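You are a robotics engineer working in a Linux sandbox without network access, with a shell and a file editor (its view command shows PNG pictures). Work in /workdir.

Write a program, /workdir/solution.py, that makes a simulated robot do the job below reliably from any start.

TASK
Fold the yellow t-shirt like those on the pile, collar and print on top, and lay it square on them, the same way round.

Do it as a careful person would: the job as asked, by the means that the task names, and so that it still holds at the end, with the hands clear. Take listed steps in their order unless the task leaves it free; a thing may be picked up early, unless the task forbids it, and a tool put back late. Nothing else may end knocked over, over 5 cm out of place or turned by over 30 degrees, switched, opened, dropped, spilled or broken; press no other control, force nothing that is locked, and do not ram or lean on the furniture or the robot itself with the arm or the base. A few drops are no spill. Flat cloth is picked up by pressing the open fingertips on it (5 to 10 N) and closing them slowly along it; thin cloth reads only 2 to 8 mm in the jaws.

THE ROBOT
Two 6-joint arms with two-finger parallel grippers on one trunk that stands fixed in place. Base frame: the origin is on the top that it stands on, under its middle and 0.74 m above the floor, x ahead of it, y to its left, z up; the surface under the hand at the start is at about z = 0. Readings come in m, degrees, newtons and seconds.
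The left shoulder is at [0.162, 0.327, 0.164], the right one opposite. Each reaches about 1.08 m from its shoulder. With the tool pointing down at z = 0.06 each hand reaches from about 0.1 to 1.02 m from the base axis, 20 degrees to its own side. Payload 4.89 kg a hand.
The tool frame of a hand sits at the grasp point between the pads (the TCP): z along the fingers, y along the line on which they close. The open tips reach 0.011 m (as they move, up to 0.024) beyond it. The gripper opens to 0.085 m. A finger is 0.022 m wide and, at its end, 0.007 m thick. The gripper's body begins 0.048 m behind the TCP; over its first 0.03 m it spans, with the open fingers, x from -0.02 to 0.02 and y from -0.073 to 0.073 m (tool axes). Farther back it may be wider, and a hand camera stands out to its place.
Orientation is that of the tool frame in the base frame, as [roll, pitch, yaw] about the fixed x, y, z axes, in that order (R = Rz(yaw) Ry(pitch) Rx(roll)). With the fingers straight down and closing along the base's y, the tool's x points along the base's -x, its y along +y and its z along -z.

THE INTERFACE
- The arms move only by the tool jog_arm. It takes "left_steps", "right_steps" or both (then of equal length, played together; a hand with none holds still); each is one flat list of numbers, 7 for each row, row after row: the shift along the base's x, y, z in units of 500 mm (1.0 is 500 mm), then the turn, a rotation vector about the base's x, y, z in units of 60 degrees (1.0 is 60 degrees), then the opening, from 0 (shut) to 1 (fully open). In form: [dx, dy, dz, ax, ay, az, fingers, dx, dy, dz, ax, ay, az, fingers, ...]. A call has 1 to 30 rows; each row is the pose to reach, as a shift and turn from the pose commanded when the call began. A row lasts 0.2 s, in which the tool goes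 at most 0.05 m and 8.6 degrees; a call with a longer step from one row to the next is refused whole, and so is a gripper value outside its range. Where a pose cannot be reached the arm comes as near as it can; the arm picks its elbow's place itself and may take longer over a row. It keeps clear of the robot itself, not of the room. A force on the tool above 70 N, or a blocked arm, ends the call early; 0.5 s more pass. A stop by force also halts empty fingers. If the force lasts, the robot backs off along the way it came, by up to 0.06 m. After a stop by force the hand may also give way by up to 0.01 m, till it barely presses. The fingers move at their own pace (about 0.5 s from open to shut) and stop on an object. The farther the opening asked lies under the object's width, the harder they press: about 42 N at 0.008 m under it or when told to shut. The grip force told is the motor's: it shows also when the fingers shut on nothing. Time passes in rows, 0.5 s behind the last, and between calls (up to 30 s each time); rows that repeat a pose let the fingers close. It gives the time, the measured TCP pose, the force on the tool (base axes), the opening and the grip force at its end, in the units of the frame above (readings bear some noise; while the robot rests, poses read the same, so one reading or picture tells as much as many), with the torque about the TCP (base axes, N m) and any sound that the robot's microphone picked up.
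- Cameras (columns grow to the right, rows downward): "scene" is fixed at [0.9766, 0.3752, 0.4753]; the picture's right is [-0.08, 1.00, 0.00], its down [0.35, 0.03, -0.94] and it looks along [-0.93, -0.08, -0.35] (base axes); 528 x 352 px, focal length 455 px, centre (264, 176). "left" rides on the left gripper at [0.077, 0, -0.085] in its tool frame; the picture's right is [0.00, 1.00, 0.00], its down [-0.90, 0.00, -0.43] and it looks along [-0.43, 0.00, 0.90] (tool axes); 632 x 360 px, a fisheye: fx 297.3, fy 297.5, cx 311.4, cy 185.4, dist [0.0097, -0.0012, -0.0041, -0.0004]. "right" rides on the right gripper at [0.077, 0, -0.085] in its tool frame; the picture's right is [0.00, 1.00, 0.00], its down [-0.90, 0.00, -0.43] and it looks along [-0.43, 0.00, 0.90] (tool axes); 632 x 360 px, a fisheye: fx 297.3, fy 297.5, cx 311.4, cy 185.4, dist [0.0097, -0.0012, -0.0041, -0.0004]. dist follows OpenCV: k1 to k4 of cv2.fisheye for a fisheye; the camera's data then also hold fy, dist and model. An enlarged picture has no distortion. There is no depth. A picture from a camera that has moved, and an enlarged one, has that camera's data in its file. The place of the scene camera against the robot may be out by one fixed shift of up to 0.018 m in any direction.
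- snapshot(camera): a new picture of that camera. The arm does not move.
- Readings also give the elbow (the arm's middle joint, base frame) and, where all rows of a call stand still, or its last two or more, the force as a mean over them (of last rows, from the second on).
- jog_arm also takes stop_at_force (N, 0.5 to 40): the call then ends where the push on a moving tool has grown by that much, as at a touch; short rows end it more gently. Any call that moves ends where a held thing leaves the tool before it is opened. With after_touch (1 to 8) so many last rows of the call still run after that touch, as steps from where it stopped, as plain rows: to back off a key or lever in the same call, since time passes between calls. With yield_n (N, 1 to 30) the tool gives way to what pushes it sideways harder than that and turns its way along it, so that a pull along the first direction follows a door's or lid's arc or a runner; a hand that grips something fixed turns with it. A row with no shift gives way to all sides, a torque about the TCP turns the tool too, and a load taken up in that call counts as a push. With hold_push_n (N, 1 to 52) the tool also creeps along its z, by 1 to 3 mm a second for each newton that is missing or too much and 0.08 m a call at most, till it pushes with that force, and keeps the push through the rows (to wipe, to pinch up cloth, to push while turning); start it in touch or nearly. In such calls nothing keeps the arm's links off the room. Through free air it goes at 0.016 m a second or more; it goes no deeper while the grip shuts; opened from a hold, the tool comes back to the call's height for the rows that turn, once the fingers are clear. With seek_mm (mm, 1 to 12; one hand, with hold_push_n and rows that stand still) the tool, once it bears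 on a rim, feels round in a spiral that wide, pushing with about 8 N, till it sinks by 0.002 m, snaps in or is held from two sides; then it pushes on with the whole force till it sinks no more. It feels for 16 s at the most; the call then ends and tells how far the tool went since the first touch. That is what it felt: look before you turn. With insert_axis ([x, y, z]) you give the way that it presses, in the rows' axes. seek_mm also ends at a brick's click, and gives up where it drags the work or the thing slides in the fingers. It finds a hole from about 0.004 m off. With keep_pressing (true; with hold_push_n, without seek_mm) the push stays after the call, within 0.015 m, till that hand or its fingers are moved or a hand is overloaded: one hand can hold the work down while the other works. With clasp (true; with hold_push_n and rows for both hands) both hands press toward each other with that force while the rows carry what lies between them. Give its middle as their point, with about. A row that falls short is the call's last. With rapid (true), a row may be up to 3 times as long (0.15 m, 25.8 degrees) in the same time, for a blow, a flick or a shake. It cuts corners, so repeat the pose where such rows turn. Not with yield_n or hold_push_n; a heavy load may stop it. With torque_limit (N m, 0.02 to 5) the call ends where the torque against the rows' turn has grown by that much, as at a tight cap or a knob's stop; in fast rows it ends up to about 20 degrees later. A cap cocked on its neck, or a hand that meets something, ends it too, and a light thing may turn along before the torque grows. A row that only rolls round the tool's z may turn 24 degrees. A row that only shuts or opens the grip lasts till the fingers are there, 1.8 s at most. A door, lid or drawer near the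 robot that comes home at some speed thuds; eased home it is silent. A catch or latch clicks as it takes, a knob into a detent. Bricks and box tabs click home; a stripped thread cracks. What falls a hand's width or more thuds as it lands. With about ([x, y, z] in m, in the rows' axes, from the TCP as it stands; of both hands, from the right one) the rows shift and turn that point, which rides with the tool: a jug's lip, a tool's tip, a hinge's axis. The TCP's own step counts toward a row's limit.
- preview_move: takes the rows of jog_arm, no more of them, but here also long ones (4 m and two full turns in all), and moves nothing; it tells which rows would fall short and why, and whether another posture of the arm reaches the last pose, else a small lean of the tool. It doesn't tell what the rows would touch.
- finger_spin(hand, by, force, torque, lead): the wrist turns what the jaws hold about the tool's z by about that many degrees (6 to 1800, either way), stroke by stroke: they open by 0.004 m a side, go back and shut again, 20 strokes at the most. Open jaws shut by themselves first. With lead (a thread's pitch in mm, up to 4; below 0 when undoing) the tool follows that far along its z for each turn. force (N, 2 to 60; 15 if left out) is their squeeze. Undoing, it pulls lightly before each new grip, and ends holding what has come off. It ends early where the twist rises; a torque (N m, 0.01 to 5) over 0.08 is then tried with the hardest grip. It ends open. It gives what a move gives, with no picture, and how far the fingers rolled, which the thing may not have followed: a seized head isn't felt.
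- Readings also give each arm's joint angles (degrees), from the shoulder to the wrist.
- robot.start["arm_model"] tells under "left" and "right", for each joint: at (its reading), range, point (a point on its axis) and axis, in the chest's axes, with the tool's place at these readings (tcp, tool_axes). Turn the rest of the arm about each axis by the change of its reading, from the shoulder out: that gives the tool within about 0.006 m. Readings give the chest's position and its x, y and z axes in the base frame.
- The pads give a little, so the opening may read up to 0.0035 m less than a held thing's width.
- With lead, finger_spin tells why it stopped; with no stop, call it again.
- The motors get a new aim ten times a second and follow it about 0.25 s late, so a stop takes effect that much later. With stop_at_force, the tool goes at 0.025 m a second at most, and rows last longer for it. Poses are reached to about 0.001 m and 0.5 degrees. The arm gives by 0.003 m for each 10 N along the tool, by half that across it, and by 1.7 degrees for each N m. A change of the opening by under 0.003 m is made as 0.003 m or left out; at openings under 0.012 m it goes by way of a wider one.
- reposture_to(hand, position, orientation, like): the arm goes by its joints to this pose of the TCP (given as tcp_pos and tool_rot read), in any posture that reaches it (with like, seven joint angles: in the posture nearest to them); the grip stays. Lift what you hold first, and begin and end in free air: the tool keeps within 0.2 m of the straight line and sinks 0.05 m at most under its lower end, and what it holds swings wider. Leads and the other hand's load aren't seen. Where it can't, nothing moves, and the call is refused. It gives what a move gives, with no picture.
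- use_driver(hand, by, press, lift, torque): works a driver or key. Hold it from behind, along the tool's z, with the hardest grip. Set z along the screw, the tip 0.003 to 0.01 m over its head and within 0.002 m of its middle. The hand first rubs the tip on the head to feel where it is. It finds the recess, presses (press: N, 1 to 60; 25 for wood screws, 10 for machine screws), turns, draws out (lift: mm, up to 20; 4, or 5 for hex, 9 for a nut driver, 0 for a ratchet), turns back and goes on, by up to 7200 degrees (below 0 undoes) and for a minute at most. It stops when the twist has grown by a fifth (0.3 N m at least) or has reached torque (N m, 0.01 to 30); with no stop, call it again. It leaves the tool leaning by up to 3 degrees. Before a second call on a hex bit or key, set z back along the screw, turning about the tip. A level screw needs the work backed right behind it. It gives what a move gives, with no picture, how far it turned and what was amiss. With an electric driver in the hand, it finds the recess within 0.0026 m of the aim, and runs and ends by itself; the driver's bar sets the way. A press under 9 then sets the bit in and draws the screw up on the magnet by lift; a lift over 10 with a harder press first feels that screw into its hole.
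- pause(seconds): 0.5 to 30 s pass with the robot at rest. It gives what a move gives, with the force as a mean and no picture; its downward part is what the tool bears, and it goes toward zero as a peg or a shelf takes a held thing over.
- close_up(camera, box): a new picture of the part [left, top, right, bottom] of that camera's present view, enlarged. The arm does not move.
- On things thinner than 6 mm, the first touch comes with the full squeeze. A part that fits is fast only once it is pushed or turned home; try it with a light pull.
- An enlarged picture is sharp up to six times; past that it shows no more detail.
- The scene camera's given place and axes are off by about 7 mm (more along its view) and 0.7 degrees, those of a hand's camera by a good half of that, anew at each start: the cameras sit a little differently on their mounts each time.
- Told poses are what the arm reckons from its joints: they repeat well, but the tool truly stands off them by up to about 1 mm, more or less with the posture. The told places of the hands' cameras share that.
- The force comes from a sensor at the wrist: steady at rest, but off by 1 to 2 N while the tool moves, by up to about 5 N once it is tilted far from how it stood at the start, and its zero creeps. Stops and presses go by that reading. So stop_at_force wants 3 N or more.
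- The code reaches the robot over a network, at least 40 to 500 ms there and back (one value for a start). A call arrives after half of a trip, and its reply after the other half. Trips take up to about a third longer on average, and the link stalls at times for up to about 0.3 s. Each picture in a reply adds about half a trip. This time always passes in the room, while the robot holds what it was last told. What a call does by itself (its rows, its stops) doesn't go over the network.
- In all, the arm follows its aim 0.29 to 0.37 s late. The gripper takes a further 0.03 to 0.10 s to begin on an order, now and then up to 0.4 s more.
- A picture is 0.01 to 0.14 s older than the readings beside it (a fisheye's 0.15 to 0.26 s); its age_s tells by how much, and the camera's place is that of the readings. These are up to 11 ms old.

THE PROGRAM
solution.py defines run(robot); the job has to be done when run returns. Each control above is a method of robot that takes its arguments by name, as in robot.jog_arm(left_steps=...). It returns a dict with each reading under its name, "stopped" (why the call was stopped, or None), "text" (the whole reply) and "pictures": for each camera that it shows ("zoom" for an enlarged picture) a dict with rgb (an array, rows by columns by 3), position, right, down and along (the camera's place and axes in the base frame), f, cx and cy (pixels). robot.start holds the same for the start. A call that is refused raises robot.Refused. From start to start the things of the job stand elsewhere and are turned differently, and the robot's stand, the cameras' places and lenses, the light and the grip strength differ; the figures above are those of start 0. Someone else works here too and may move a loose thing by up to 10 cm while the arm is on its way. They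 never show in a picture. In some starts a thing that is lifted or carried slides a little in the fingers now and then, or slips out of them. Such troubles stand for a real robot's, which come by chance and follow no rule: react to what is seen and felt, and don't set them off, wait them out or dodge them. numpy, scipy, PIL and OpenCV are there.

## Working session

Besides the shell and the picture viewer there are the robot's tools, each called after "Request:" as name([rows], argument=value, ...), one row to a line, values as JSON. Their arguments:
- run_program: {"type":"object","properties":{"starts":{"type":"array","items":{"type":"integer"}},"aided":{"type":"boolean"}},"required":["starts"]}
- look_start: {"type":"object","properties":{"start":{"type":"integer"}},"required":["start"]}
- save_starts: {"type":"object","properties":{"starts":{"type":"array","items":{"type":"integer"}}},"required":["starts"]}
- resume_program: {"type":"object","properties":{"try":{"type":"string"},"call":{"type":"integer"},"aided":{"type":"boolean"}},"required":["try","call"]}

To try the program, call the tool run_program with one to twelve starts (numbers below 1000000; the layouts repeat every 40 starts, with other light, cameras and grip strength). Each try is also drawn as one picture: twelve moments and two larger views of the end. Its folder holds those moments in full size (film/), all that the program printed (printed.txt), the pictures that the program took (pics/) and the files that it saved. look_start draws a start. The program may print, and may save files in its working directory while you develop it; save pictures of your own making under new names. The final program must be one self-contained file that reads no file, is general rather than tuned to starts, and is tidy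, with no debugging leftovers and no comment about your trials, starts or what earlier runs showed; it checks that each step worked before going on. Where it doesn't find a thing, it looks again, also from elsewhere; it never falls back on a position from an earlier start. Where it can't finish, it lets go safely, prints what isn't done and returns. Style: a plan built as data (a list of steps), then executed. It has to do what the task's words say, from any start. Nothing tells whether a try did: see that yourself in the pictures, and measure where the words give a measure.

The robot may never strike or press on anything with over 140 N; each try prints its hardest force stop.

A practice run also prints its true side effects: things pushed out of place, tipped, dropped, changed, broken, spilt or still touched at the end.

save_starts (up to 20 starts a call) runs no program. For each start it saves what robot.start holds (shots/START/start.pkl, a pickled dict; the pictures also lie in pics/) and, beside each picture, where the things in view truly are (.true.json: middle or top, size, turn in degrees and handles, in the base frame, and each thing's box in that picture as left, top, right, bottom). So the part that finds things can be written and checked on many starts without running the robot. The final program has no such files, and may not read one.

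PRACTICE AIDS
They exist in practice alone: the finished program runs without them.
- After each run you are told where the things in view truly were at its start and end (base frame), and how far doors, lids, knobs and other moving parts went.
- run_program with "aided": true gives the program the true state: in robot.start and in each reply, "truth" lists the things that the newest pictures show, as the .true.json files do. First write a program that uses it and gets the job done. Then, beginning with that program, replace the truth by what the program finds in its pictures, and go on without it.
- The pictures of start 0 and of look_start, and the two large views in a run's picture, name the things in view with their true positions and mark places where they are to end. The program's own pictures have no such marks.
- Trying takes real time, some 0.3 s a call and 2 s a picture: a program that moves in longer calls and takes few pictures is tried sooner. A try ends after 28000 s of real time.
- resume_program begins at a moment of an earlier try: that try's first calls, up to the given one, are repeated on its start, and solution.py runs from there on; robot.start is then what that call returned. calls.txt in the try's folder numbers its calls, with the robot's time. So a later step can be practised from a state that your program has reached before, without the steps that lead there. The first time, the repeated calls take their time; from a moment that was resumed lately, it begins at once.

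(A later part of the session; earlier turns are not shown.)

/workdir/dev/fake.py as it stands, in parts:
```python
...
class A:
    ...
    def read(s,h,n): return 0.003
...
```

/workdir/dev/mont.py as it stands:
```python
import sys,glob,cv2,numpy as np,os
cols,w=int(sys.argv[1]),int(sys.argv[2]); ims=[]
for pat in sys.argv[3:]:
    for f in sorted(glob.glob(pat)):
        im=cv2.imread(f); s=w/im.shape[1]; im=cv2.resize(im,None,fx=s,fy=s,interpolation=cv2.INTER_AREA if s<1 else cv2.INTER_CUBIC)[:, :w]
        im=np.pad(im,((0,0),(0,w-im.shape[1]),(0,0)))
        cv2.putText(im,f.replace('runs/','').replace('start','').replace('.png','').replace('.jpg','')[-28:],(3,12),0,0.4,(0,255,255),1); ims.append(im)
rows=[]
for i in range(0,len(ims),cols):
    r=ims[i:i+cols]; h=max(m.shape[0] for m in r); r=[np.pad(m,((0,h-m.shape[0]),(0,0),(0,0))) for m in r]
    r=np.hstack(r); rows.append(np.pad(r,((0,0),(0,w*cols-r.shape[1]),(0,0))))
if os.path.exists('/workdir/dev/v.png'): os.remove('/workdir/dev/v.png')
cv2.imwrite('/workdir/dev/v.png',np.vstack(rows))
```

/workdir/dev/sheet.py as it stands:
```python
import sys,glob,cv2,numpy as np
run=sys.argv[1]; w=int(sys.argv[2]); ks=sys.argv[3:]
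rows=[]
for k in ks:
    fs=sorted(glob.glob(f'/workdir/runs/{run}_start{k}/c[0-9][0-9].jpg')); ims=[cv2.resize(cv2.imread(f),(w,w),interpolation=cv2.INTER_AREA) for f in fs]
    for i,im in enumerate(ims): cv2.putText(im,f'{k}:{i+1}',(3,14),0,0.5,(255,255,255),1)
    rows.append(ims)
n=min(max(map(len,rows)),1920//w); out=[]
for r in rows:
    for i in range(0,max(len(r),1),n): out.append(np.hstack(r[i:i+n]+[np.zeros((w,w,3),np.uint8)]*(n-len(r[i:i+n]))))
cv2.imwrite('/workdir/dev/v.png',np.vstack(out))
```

View /workdir/dev/v.png

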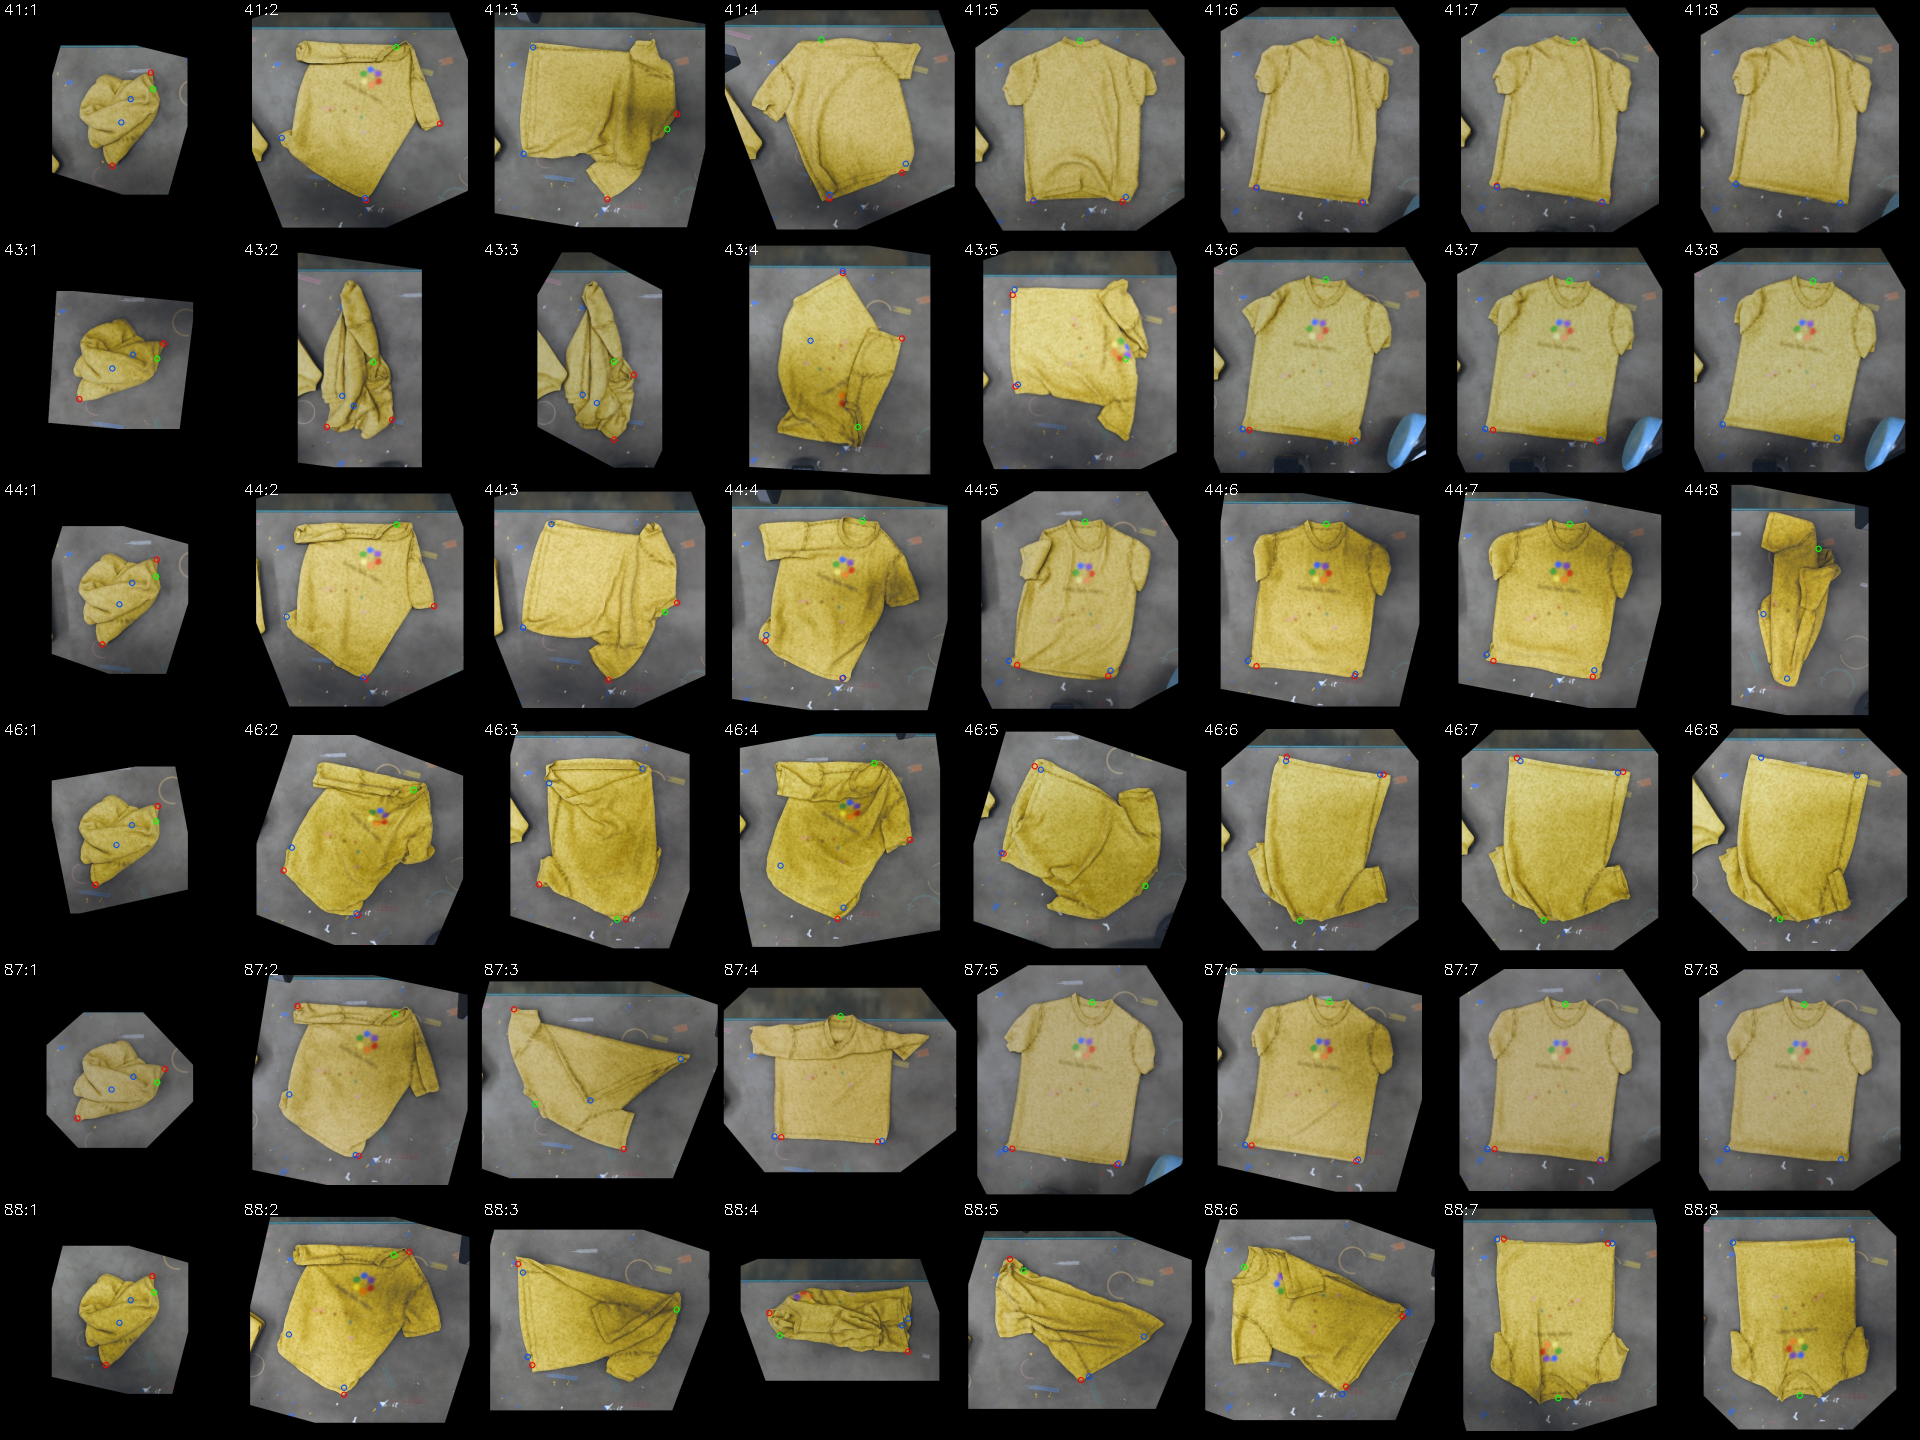

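```bash
cd /workdir; python3 dev/sheet.py 022 240 89 90 131 132 133 134; tail -32 runs/022_start89/log.txt | cut -c1-260 | head -22; tail -16 runs/022_start133/log.txt | cut -c1-330 | head -7
```

```text
 [0.201 0.132]] [  45.581 -109.053]
pick 0.142 0.014
  [695s t=123.2] l:[0.414, 0.557, 0.064] F[0.1, 0.1, 0.7] w0.0331 g0.0 r:[0.206, 0.143, 0.062] F[-0.1, -0.5, 0.6] w0.0329 g0.1 
  [709s t=125.5] l:[0.403, 0.546, 0.028] F[1.3, 1.4, 6.7] w0.0024 g31.7 r:[0.21, 0.159, 0.028] F[-0.3, -3.1, 8.0] w0.0024 g31.6 
  [753s t=130.8] l:[0.27, 0.006, 0.493] F[0.1, 0.2, -0.4] w0.0024 g32.4 r:[0.27, -0.424, 0.494] F[0.0, 0.3, -0.3] w0.0024 g31.7 
  [768s t=133.0] l:[0.27, 0.033, 0.494] F[-0.2, -2.4, -0.4] w0.0024 g31.4 r:[0.27, -0.452, 0.494] F[0.1, 2.0, -0.3] w0.0024 g31.6 stopped in row 8 (left hand): the force on the tool changed by as much as was asked; the c
span 0.481 [np.True_, np.True_]
lay [ 0.605 -0.265] -180.0 cost 6.61 room 0.014 1
  [818s t=138.6] l:[0.6, -0.024, 0.031] F[0.4, -2.5, -0.6] w0.0024 g31.8 r:[0.6, -0.505, 0.032] F[-0.1, 0.8, 1.7] w0.0024 g31.8 
  [830s t=140.7] l:[0.64, -0.024, 0.156] F[0.6, -0.5, -1.4] w0.0245 g0.1 r:[0.64, -0.505, 0.157] F[-0.1, -0.6, 0.9] w0.024 g0.0 
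  [833s t=143.2] l:[0.42, 0.42, 0.42] F[-0.2, -0.3, -0.4] w0.0852 g0.2 r:[0.496, -0.186, 0.521] F[0.1, -1.4, 0.2] w0.0852 g0.0 
LOOK 6 t 143.2 area 0.081 pile [ 0.266 -0.201] -2.341 ([[0.293, -0.385, 0.002], [0.299, -0.103, 0.047]], 0.67, 0.057)
ACT False [[ 0.295 -0.381]
 [ 0.587 -0.033]] [-142.024   70.598]
pick 0.096 0.026
  [840s t=146.4] l:[0.584, -0.044, 0.063] F[-0.1, -0.2, -0.2] w0.0324 g0.2 r:[0.304, -0.374, 0.064] F[0.0, -0.1, -0.2] w0.0329 g0.0 
  [863s t=148.9] l:[0.579, -0.059, 0.029] F[0.6, 2.6, 9.4] w0.0065 g3.7 r:[0.321, -0.368, 0.028] F[-1.5, -0.3, 7.1] w0.0031 g7.1 
  [902s t=153.4] l:[0.38, 0.35, 0.494] F[0.3, -0.3, -0.9] w0.0031 g31.5 r:[0.38, -0.05, 0.493] F[0.1, -0.3, -0.9] w0.0031 g7.2 
  [924s t=156.4] l:[0.38, 0.409, 0.493] F[0.0, -2.9, -0.6] w0.0031 g32.1 r:[0.38, -0.11, 0.493] F[0.1, 2.8, -0.6] w0.0031 g7.4 
span 0.516 [np.True_, np.True_]
lay [0.575 0.155] 172.5 cost 2.45 room 0.021 1
  [972s t=163.3] l:[0.588, 0.401, 0.033] F[1.1, -1.5, -1.5] w0.0031 g32.0 r:[0.532, -0.099, 0.032] F[0.2, 0.2, 1.6] w0.0031 g7.1 stopped in row 22 (left hand): the arm was blocked (forearm on something outside); the com
 [ 0.065 -0.122]] [ -66.451 -220.607]
pick 48.835 -0.044
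  [513s t=94.7] l:[0.073, -0.123, 0.133] F[0.3, 0.0, -0.3] w0.0331 g0.1 r:[0.279, -0.532, 0.117] F[0.4, 0.8, 0.0] w0.0329 g0.0  left hand out of reach, approached as far as the arm can: row 9 (row 9: the arm would meet the other arm; short by 0.013 m and 7.0 degrees)
Traceback (most recent call last):
  File "solution.py", line 24, in run
    if j.spread(E,F,0.028,(0,) if hem else (0,1),hem,0.33 if hem else 0.52):
       ~~~~~~~~^^^^^^^^^^^^^^^^^^^^^^^^^^^^^^^^^^^^^^^^^^^^^^^^^^^^^^^^^^^^
```

View /workdir/dev/v.png

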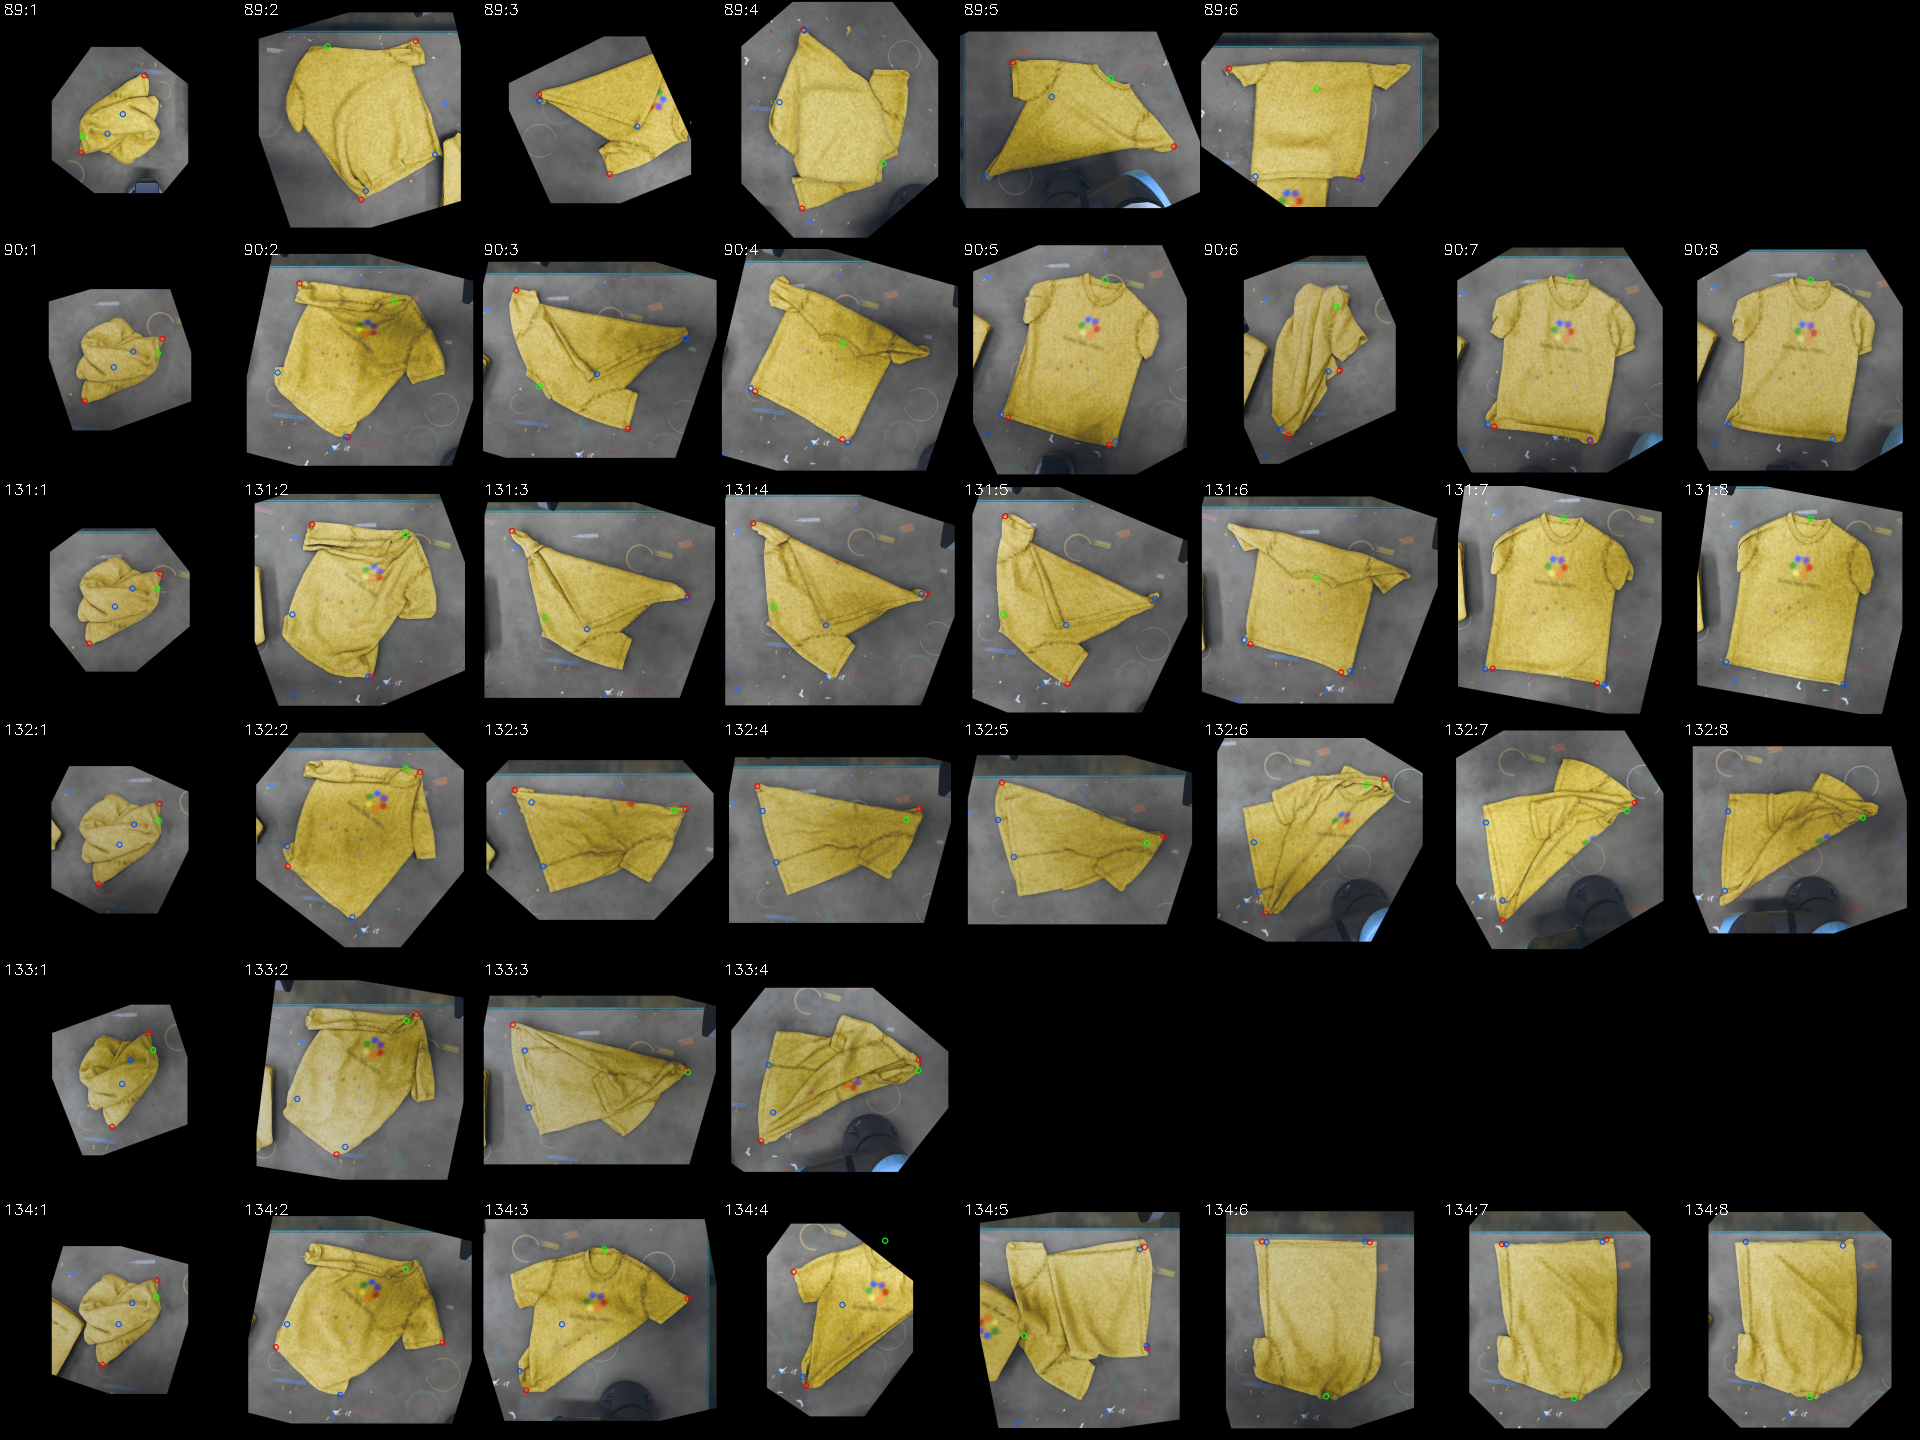

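```bash
cd /workdir; for k in 43 44 90; do echo == $k; grep -B5 'False_' runs/022_start$k/log.txt | cut -c1-200; done; ls runs/022_start89/film; python3 dev/mont.py 2 900 runs/022_start89/film/*1[01]*.png runs/022_start89/film/end*
```

```text
== 43
pick 0.0 0.045
  [34s t=16.0] l:[0.243, 0.079, 0.063] F[-0.7, 0.4, 0.6] w0.0332 g0.1 r:[0.376, -0.128, 0.063] F[0.1, 0.0, 0.6] w0.0332 g0.0 
  [60s t=18.3] l:[0.255, 0.068, 0.028] F[-2.6, 2.6, 12.5] w0.0028 g22.7 r:[0.37, -0.114, 0.027] F[0.7, -3.9, 9.5] w0.0043 g5.1 
  [104s t=22.8] l:[0.311, -0.032, 0.494] F[-0.3, 0.1, -0.8] w0.0025 g22.9 r:[0.31, -0.248, 0.493] F[0.9, 0.1, -1.0] w0.0037 g2.4 
  [130s t=25.8] l:[0.31, 0.027, 0.494] F[-0.5, 0.2, -0.7] w0.0025 g23.4 r:[0.31, -0.306, 0.493] F[0.0, 0.6, -0.1] w0.0 g18.8 stopped in row 13 (right hand): the held thing left the tool; the commanded
span 0.329 [np.True_, np.False_]
== 44
pick 0.0 0.029
  [878s t=159.6] l:[0.198, 0.115, 0.064] F[-0.1, 0.3, 0.1] w0.0335 g0.0 r:[0.155, -0.152, 0.063] F[-0.2, 0.1, 0.2] w0.0332 g0.1 
  [901s t=162.6] l:[0.216, 0.111, 0.027] F[-3.5, 3.7, 15.0] w0.0059 g4.3 r:[0.174, -0.152, 0.027] F[0.0, -0.4, 4.2] w0.0051 g31.1 
  [929s t=165.9] l:[0.331, 0.014, 0.493] F[0.3, 0.1, -1.0] w0.0057 g4.0 r:[0.331, -0.254, 0.493] F[-0.2, 0.3, -0.6] w0.0051 g30.3 
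  [945s t=167.7] l:[0.33, 0.033, 0.493] F[0.2, 0.6, -0.2] w0.0 g23.3 r:[0.331, -0.272, 0.493] F[0.6, -0.3, -0.4] w0.0051 g31.0 stopped in row 6 (right hand): the force on the tool changed by as much a
span 0.301 [np.False_, np.True_]
== 90
pick 0.0 0.017
  [609s t=116.1] l:[0.151, 0.126, 0.064] F[0.3, 0.5, 0.1] w0.0336 g0.0 r:[0.08, -0.146, 0.063] F[0.4, 0.0, 0.8] w0.0336 g0.0 
  [622s t=118.5] l:[0.168, 0.121, 0.026] F[-0.9, -0.2, 4.4] w0.0026 g26.0 r:[0.096, -0.149, 0.027] F[-1.9, 0.8, 5.7] w0.0064 g5.4 
  [647s t=122.1] l:[0.31, 0.01, 0.493] F[0.1, -0.1, -0.8] w0.0026 g25.7 r:[0.31, -0.269, 0.494] F[-0.2, 0.6, -0.2] w0.0061 g2.7 
  [660s t=124.0] l:[0.31, 0.029, 0.493] F[0.0, 0.4, -0.5] w0.0026 g26.0 r:[0.31, -0.29, 0.494] F[-0.2, -0.3, 0.2] w0.0 g18.8 stopped in row 5 (right hand): the force on the tool changed by as much as 
span 0.315 [np.True_, np.False_]
00_0s.png
01_12s.png
02_23s.png
03_38s.png
04_59s.png
05_71s.png
06_85s.png
07_98s.png
08_114s.png
09_131s.png
10_146s.png
11_163s.png
```

View /workdir/runs/022_start89/film.png

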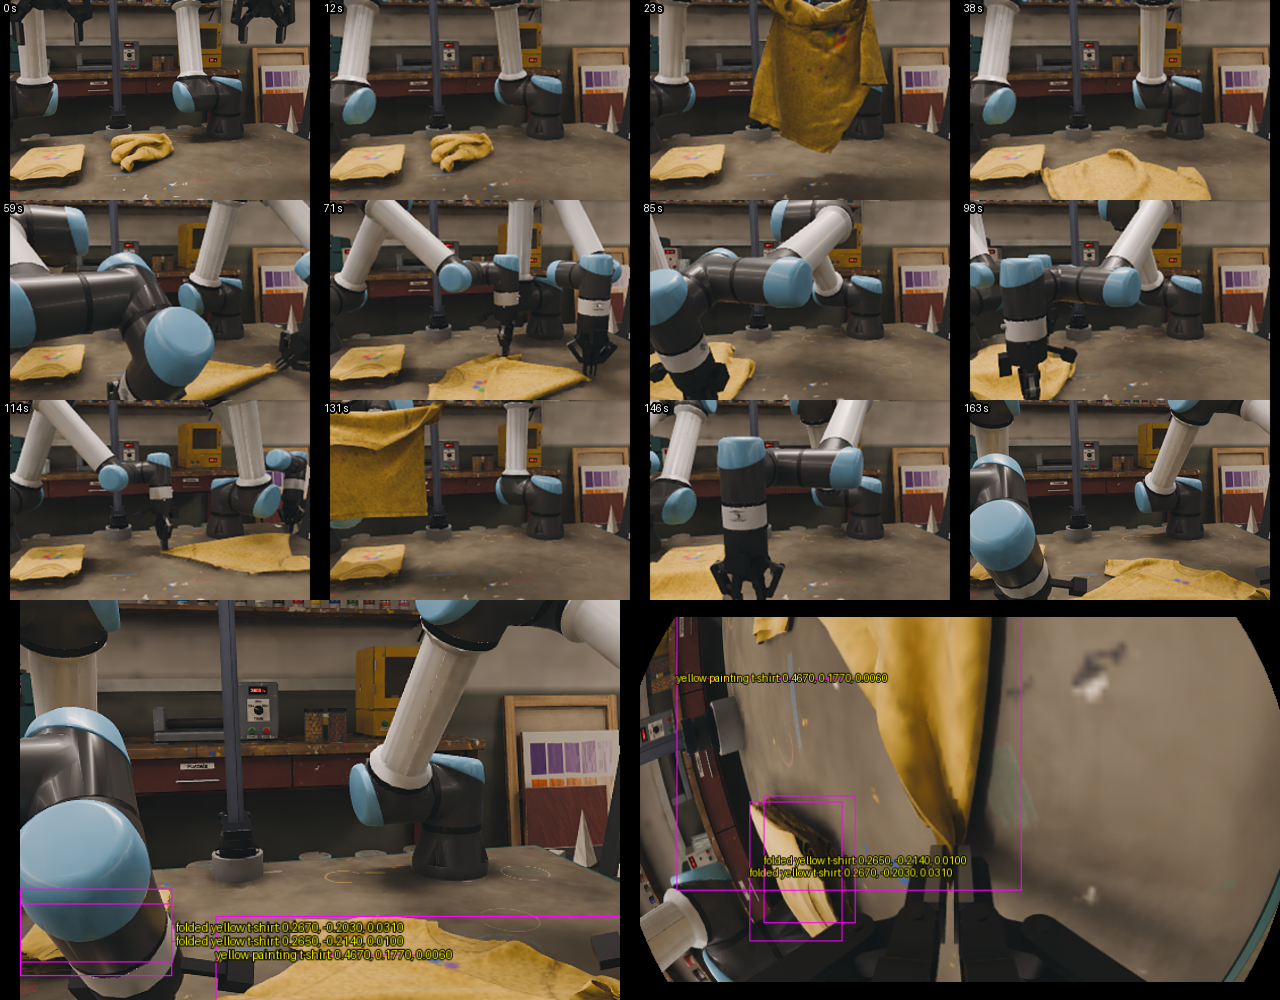

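```bash
cd /workdir; python3 - <<'E'
import re,glob
for f in sorted(glob.glob('runs/022_*/log.txt')):
    L=open(f).read().split('\n'); out=[]
    for i,l in enumerate(L):
        if l.startswith('pick') and i+3<len(L):
            g=lambda s:re.findall(r'F\[[^,]*,[^,]*, ([-\d.]+)\] w([\d.]+) g([\d.]+)',s)
            a,b=g(L[i+2]),g(L[i+3])
            out+=[f"{float(x[0]):.0f}N/{float(y[1])*1000:.1f}/{float(y[2]):.0f}" for x,y in zip(a,b)]
    print(f[14:17],' '.join(out))
E
ls runs/022_start89/pics | head -12; python3 dev/mont.py 3 632 runs/022_start89/pics/00[0-9]_left.png runs/022_start89/pics/00[0-9]_right.png
```

```text
131 12N/3.6/6 10N/1.9/28 0N/3.6/28 0N/3.2/28 9N/3.2/3 7N/3.2/28 0N/2.9/26 1N/2.4/26 4N/2.4/28 7N/1.9/28 6N/2.4/28 6N/2.4/28 6N/2.9/27 7N/2.9/28
132 13N/1.9/43 10N/3.1/17 0N/1.9/42 0N/1.9/43 1N/2.4/44 0N/2.9/40 10N/1.9/44 9N/2.4/44 6N/1.9/45 11N/3.1/42 1N/1.7/39 0N/1.7/34 7N/1.9/44 6N/3.1/45
133 12N/2.9/27 10N/3.1/18 6N/2.9/27 6N/2.9/22 0N/2.4/22 -0N/2.4/21
134 13N/2.5/29 7N/2.7/29 0N/2.7/29 0N/2.7/11 4N/2.5/28 6N/2.5/29 0N/2.5/29 0N/2.5/29 0N/2.7/27 1N/2.5/29 -0N/5.3/3 0N/3.2/29 4N/5.3/3 5N/3.2/29
41/ 9N/2.9/18 8N/2.9/41 6N/2.4/16 7N/2.9/41 1N/2.4/41 1N/2.9/17 1N/4.3/5 0N/2.4/41 2N/3.6/12 4N/2.4/14 6N/4.3/11 3N/3.2/41 4N/3.6/16 24N/4.3/5
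43/ 12N/2.5/23 10N/3.7/2 0N/0.0/18 0N/5.6/3 13N/1.5/24 8N/2.8/23 1N/1.9/23 0N/3.1/23 1N/5.6/2 -0N/2.8/23 16N/3.1/22 9N/3.7/23 4N/3.7/23 5N/3.7/22
44/ 13N/3.2/30 10N/2.4/31 9N/2.7/30 11N/4.1/10 9N/3.5/5 6N/2.4/31 20N/2.4/30 15N/2.4/4 12N/4.3/8 6N/2.7/31 29N/4.3/31 8N/5.7/5 15N/5.7/4 4N/5.1/30
46/ 11N/2.9/17 10N/2.4/13 0N/2.9/19 0N/2.9/19 9N/3.5/17 4N/3.2/19 3N/2.4/21 12N/2.9/14 6N/1.9/13 5N/2.4/20 4N/3.2/16 5N/3.2/15 4N/3.2/16 5N/2.9/20
87/ 13N/2.8/33 11N/3.1/30 8N/2.8/34 10N/3.1/10 10N/1.9/29 7N/1.9/33 8N/2.5/28 13N/4.0/28 4N/3.7/33 3N/3.7/29 3N/4.0/31 2N/4.0/34 10N/4.0/28 13N/4.0/30
88/ 11N/3.2/20 9N/2.5/21 9N/2.9/21 6N/2.9/21 9N/2.5/19 5N/2.5/17 4N/2.9/20 6N/2.9/20 3N/2.5/21 10N/2.9/21 6N/3.2/6 8N/3.2/21 0N/2.5/20 -0N/3.6/21
89/ 10N/2.9/28 13N/2.9/26 14N/1.9/31 11N/3.1/32 8N/2.9/29 5N/1.9/32 9N/2.9/32 10N/2.4/31 7N/2.4/32 8N/2.4/32 9N/3.1/32 7N/3.1/7
90/ 13N/2.9/24 10N/2.9/25 10N/2.6/25 6N/2.9/26 8N/2.6/26 6N/2.6/26 12N/2.9/26 2N/3.5/26 4N/2.6/26 6N/6.1/3 4N/2.6/26 9N/2.9/26 5N/2.9/25 4N/4.5/4
000_left.json
000_left.png
000_right.json
000_right.png
000_scene.json
000_scene.png
002_left.json
002_left.png
003_right.json
003_right.png
005_left.json
005_left.png
```

View /workdir/dev/v.png

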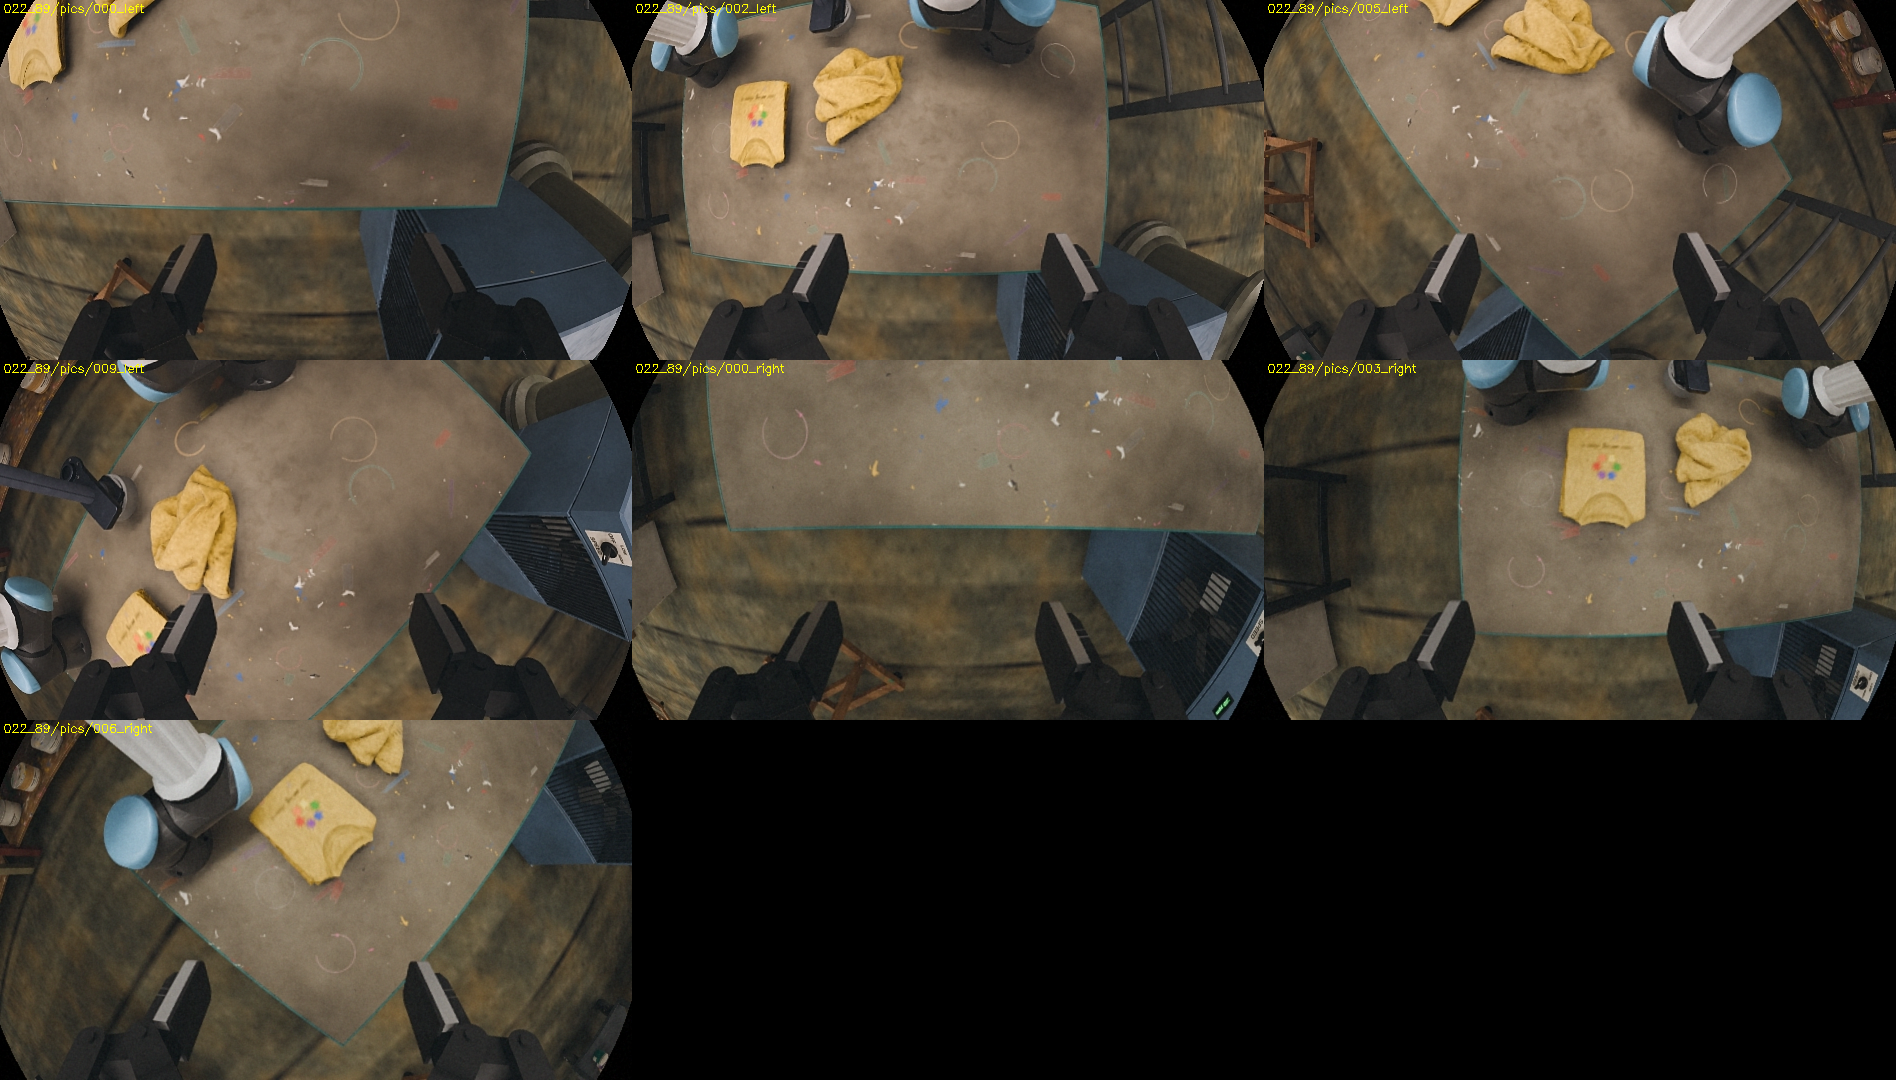

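```bash
cd /workdir; grep -A2 '^pick' runs/022_start131/log.txt runs/022_start134/log.txt -h | grep -v '^--' | cut -c1-150 | head -18; python3 dev/mont.py 3 640 runs/022_start41/c02.jpg runs/022_start46/c02.jpg runs/022_start90/c02.jpg runs/022_start46/c07.jpg runs/022_start134/c07.jpg runs/022_start41/c07.jpg
```

```text
pick 0.0 0.044
  [33s t=15.3] l:[0.375, -0.006, 0.063] F[0.0, 0.0, 0.5] w0.0329 g0.1 r:[0.545, -0.184, 0.063] F[-0.6, 0.0, 0.3] w0.0336 g0.1 
  [59s t=17.7] l:[0.389, -0.014, 0.028] F[-2.8, 2.0, 11.7] w0.004 g5.9 r:[0.538, -0.169, 0.028] F[1.4, -2.8, 9.8] w0.0024 g27.9 
pick 0.0 0.034
  [203s t=43.4] l:[0.574, 0.115, 0.17] F[0.2, 0.3, 0.0] w0.0379 g0.0 r:[0.217, -0.052, 0.181] F[-0.5, -0.2, 0.2] w0.0379 g0.0 
  [204s t=44.7] l:[0.591, 0.082, 0.062] F[-0.3, -0.3, 0.3] w0.0329 g0.1 r:[0.202, -0.066, 0.063] F[-0.4, -0.5, 0.4] w0.0331 g0.1 
pick 0.0 0.045
  [367s t=71.1] l:[0.605, 0.134, 0.064] F[-0.1, 0.2, 0.1] w0.0331 g0.1 r:[0.441, -0.314, 0.064] F[-0.1, -0.7, -0.1] w0.0329 g0.0 
  [386s t=73.5] l:[0.598, 0.121, 0.028] F[1.9, 2.4, 9.0] w0.0036 g4.9 r:[0.448, -0.299, 0.026] F[-0.8, -2.5, 6.6] w0.0032 g27.6 
pick 0.0 0.016
  [502s t=94.9] l:[0.567, 0.117, 0.173] F[0.3, 0.0, 0.3] w0.0389 g0.0 r:[0.41, -0.337, 0.185] F[0.2, 0.1, 0.8] w0.0389 g0.0 
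  [503s t=96.3] l:[0.586, 0.08, 0.063] F[-0.2, 0.6, 0.5] w0.0329 g0.0 r:[0.402, -0.36, 0.062] F[0.2, -0.3, 0.7] w0.0329 g0.0 
pick 0.007 0.014
  [628s t=119.2] l:[0.615, -0.011, 0.063] F[-0.2, -0.1, 0.3] w0.0329 g0.0 r:[0.187, -0.168, 0.064] F[-0.2, 0.0, 0.3] w0.0331 g0.1 
  [642s t=121.6] l:[0.603, -0.021, 0.027] F[1.5, 0.5, 4.0] w0.0024 g27.4 r:[0.204, -0.163, 0.026] F[-2.2, 0.1, 6.8] w0.0019 g28.1 
pick 0.0 0.043
  [772s t=144.1] l:[0.313, 0.094, 0.063] F[0.3, 0.2, 0.2] w0.0329 g0.1 r:[0.236, -0.15, 0.063] F[0.1, 0.2, 0.4] w0.0329 g0.1 
  [786s t=146.5] l:[0.328, 0.089, 0.026] F[-2.0, 0.9, 6.4] w0.0024 g28.3 r:[0.252, -0.152, 0.026] F[-1.6, 0.2, 5.5] w0.0024 g28.0 
```

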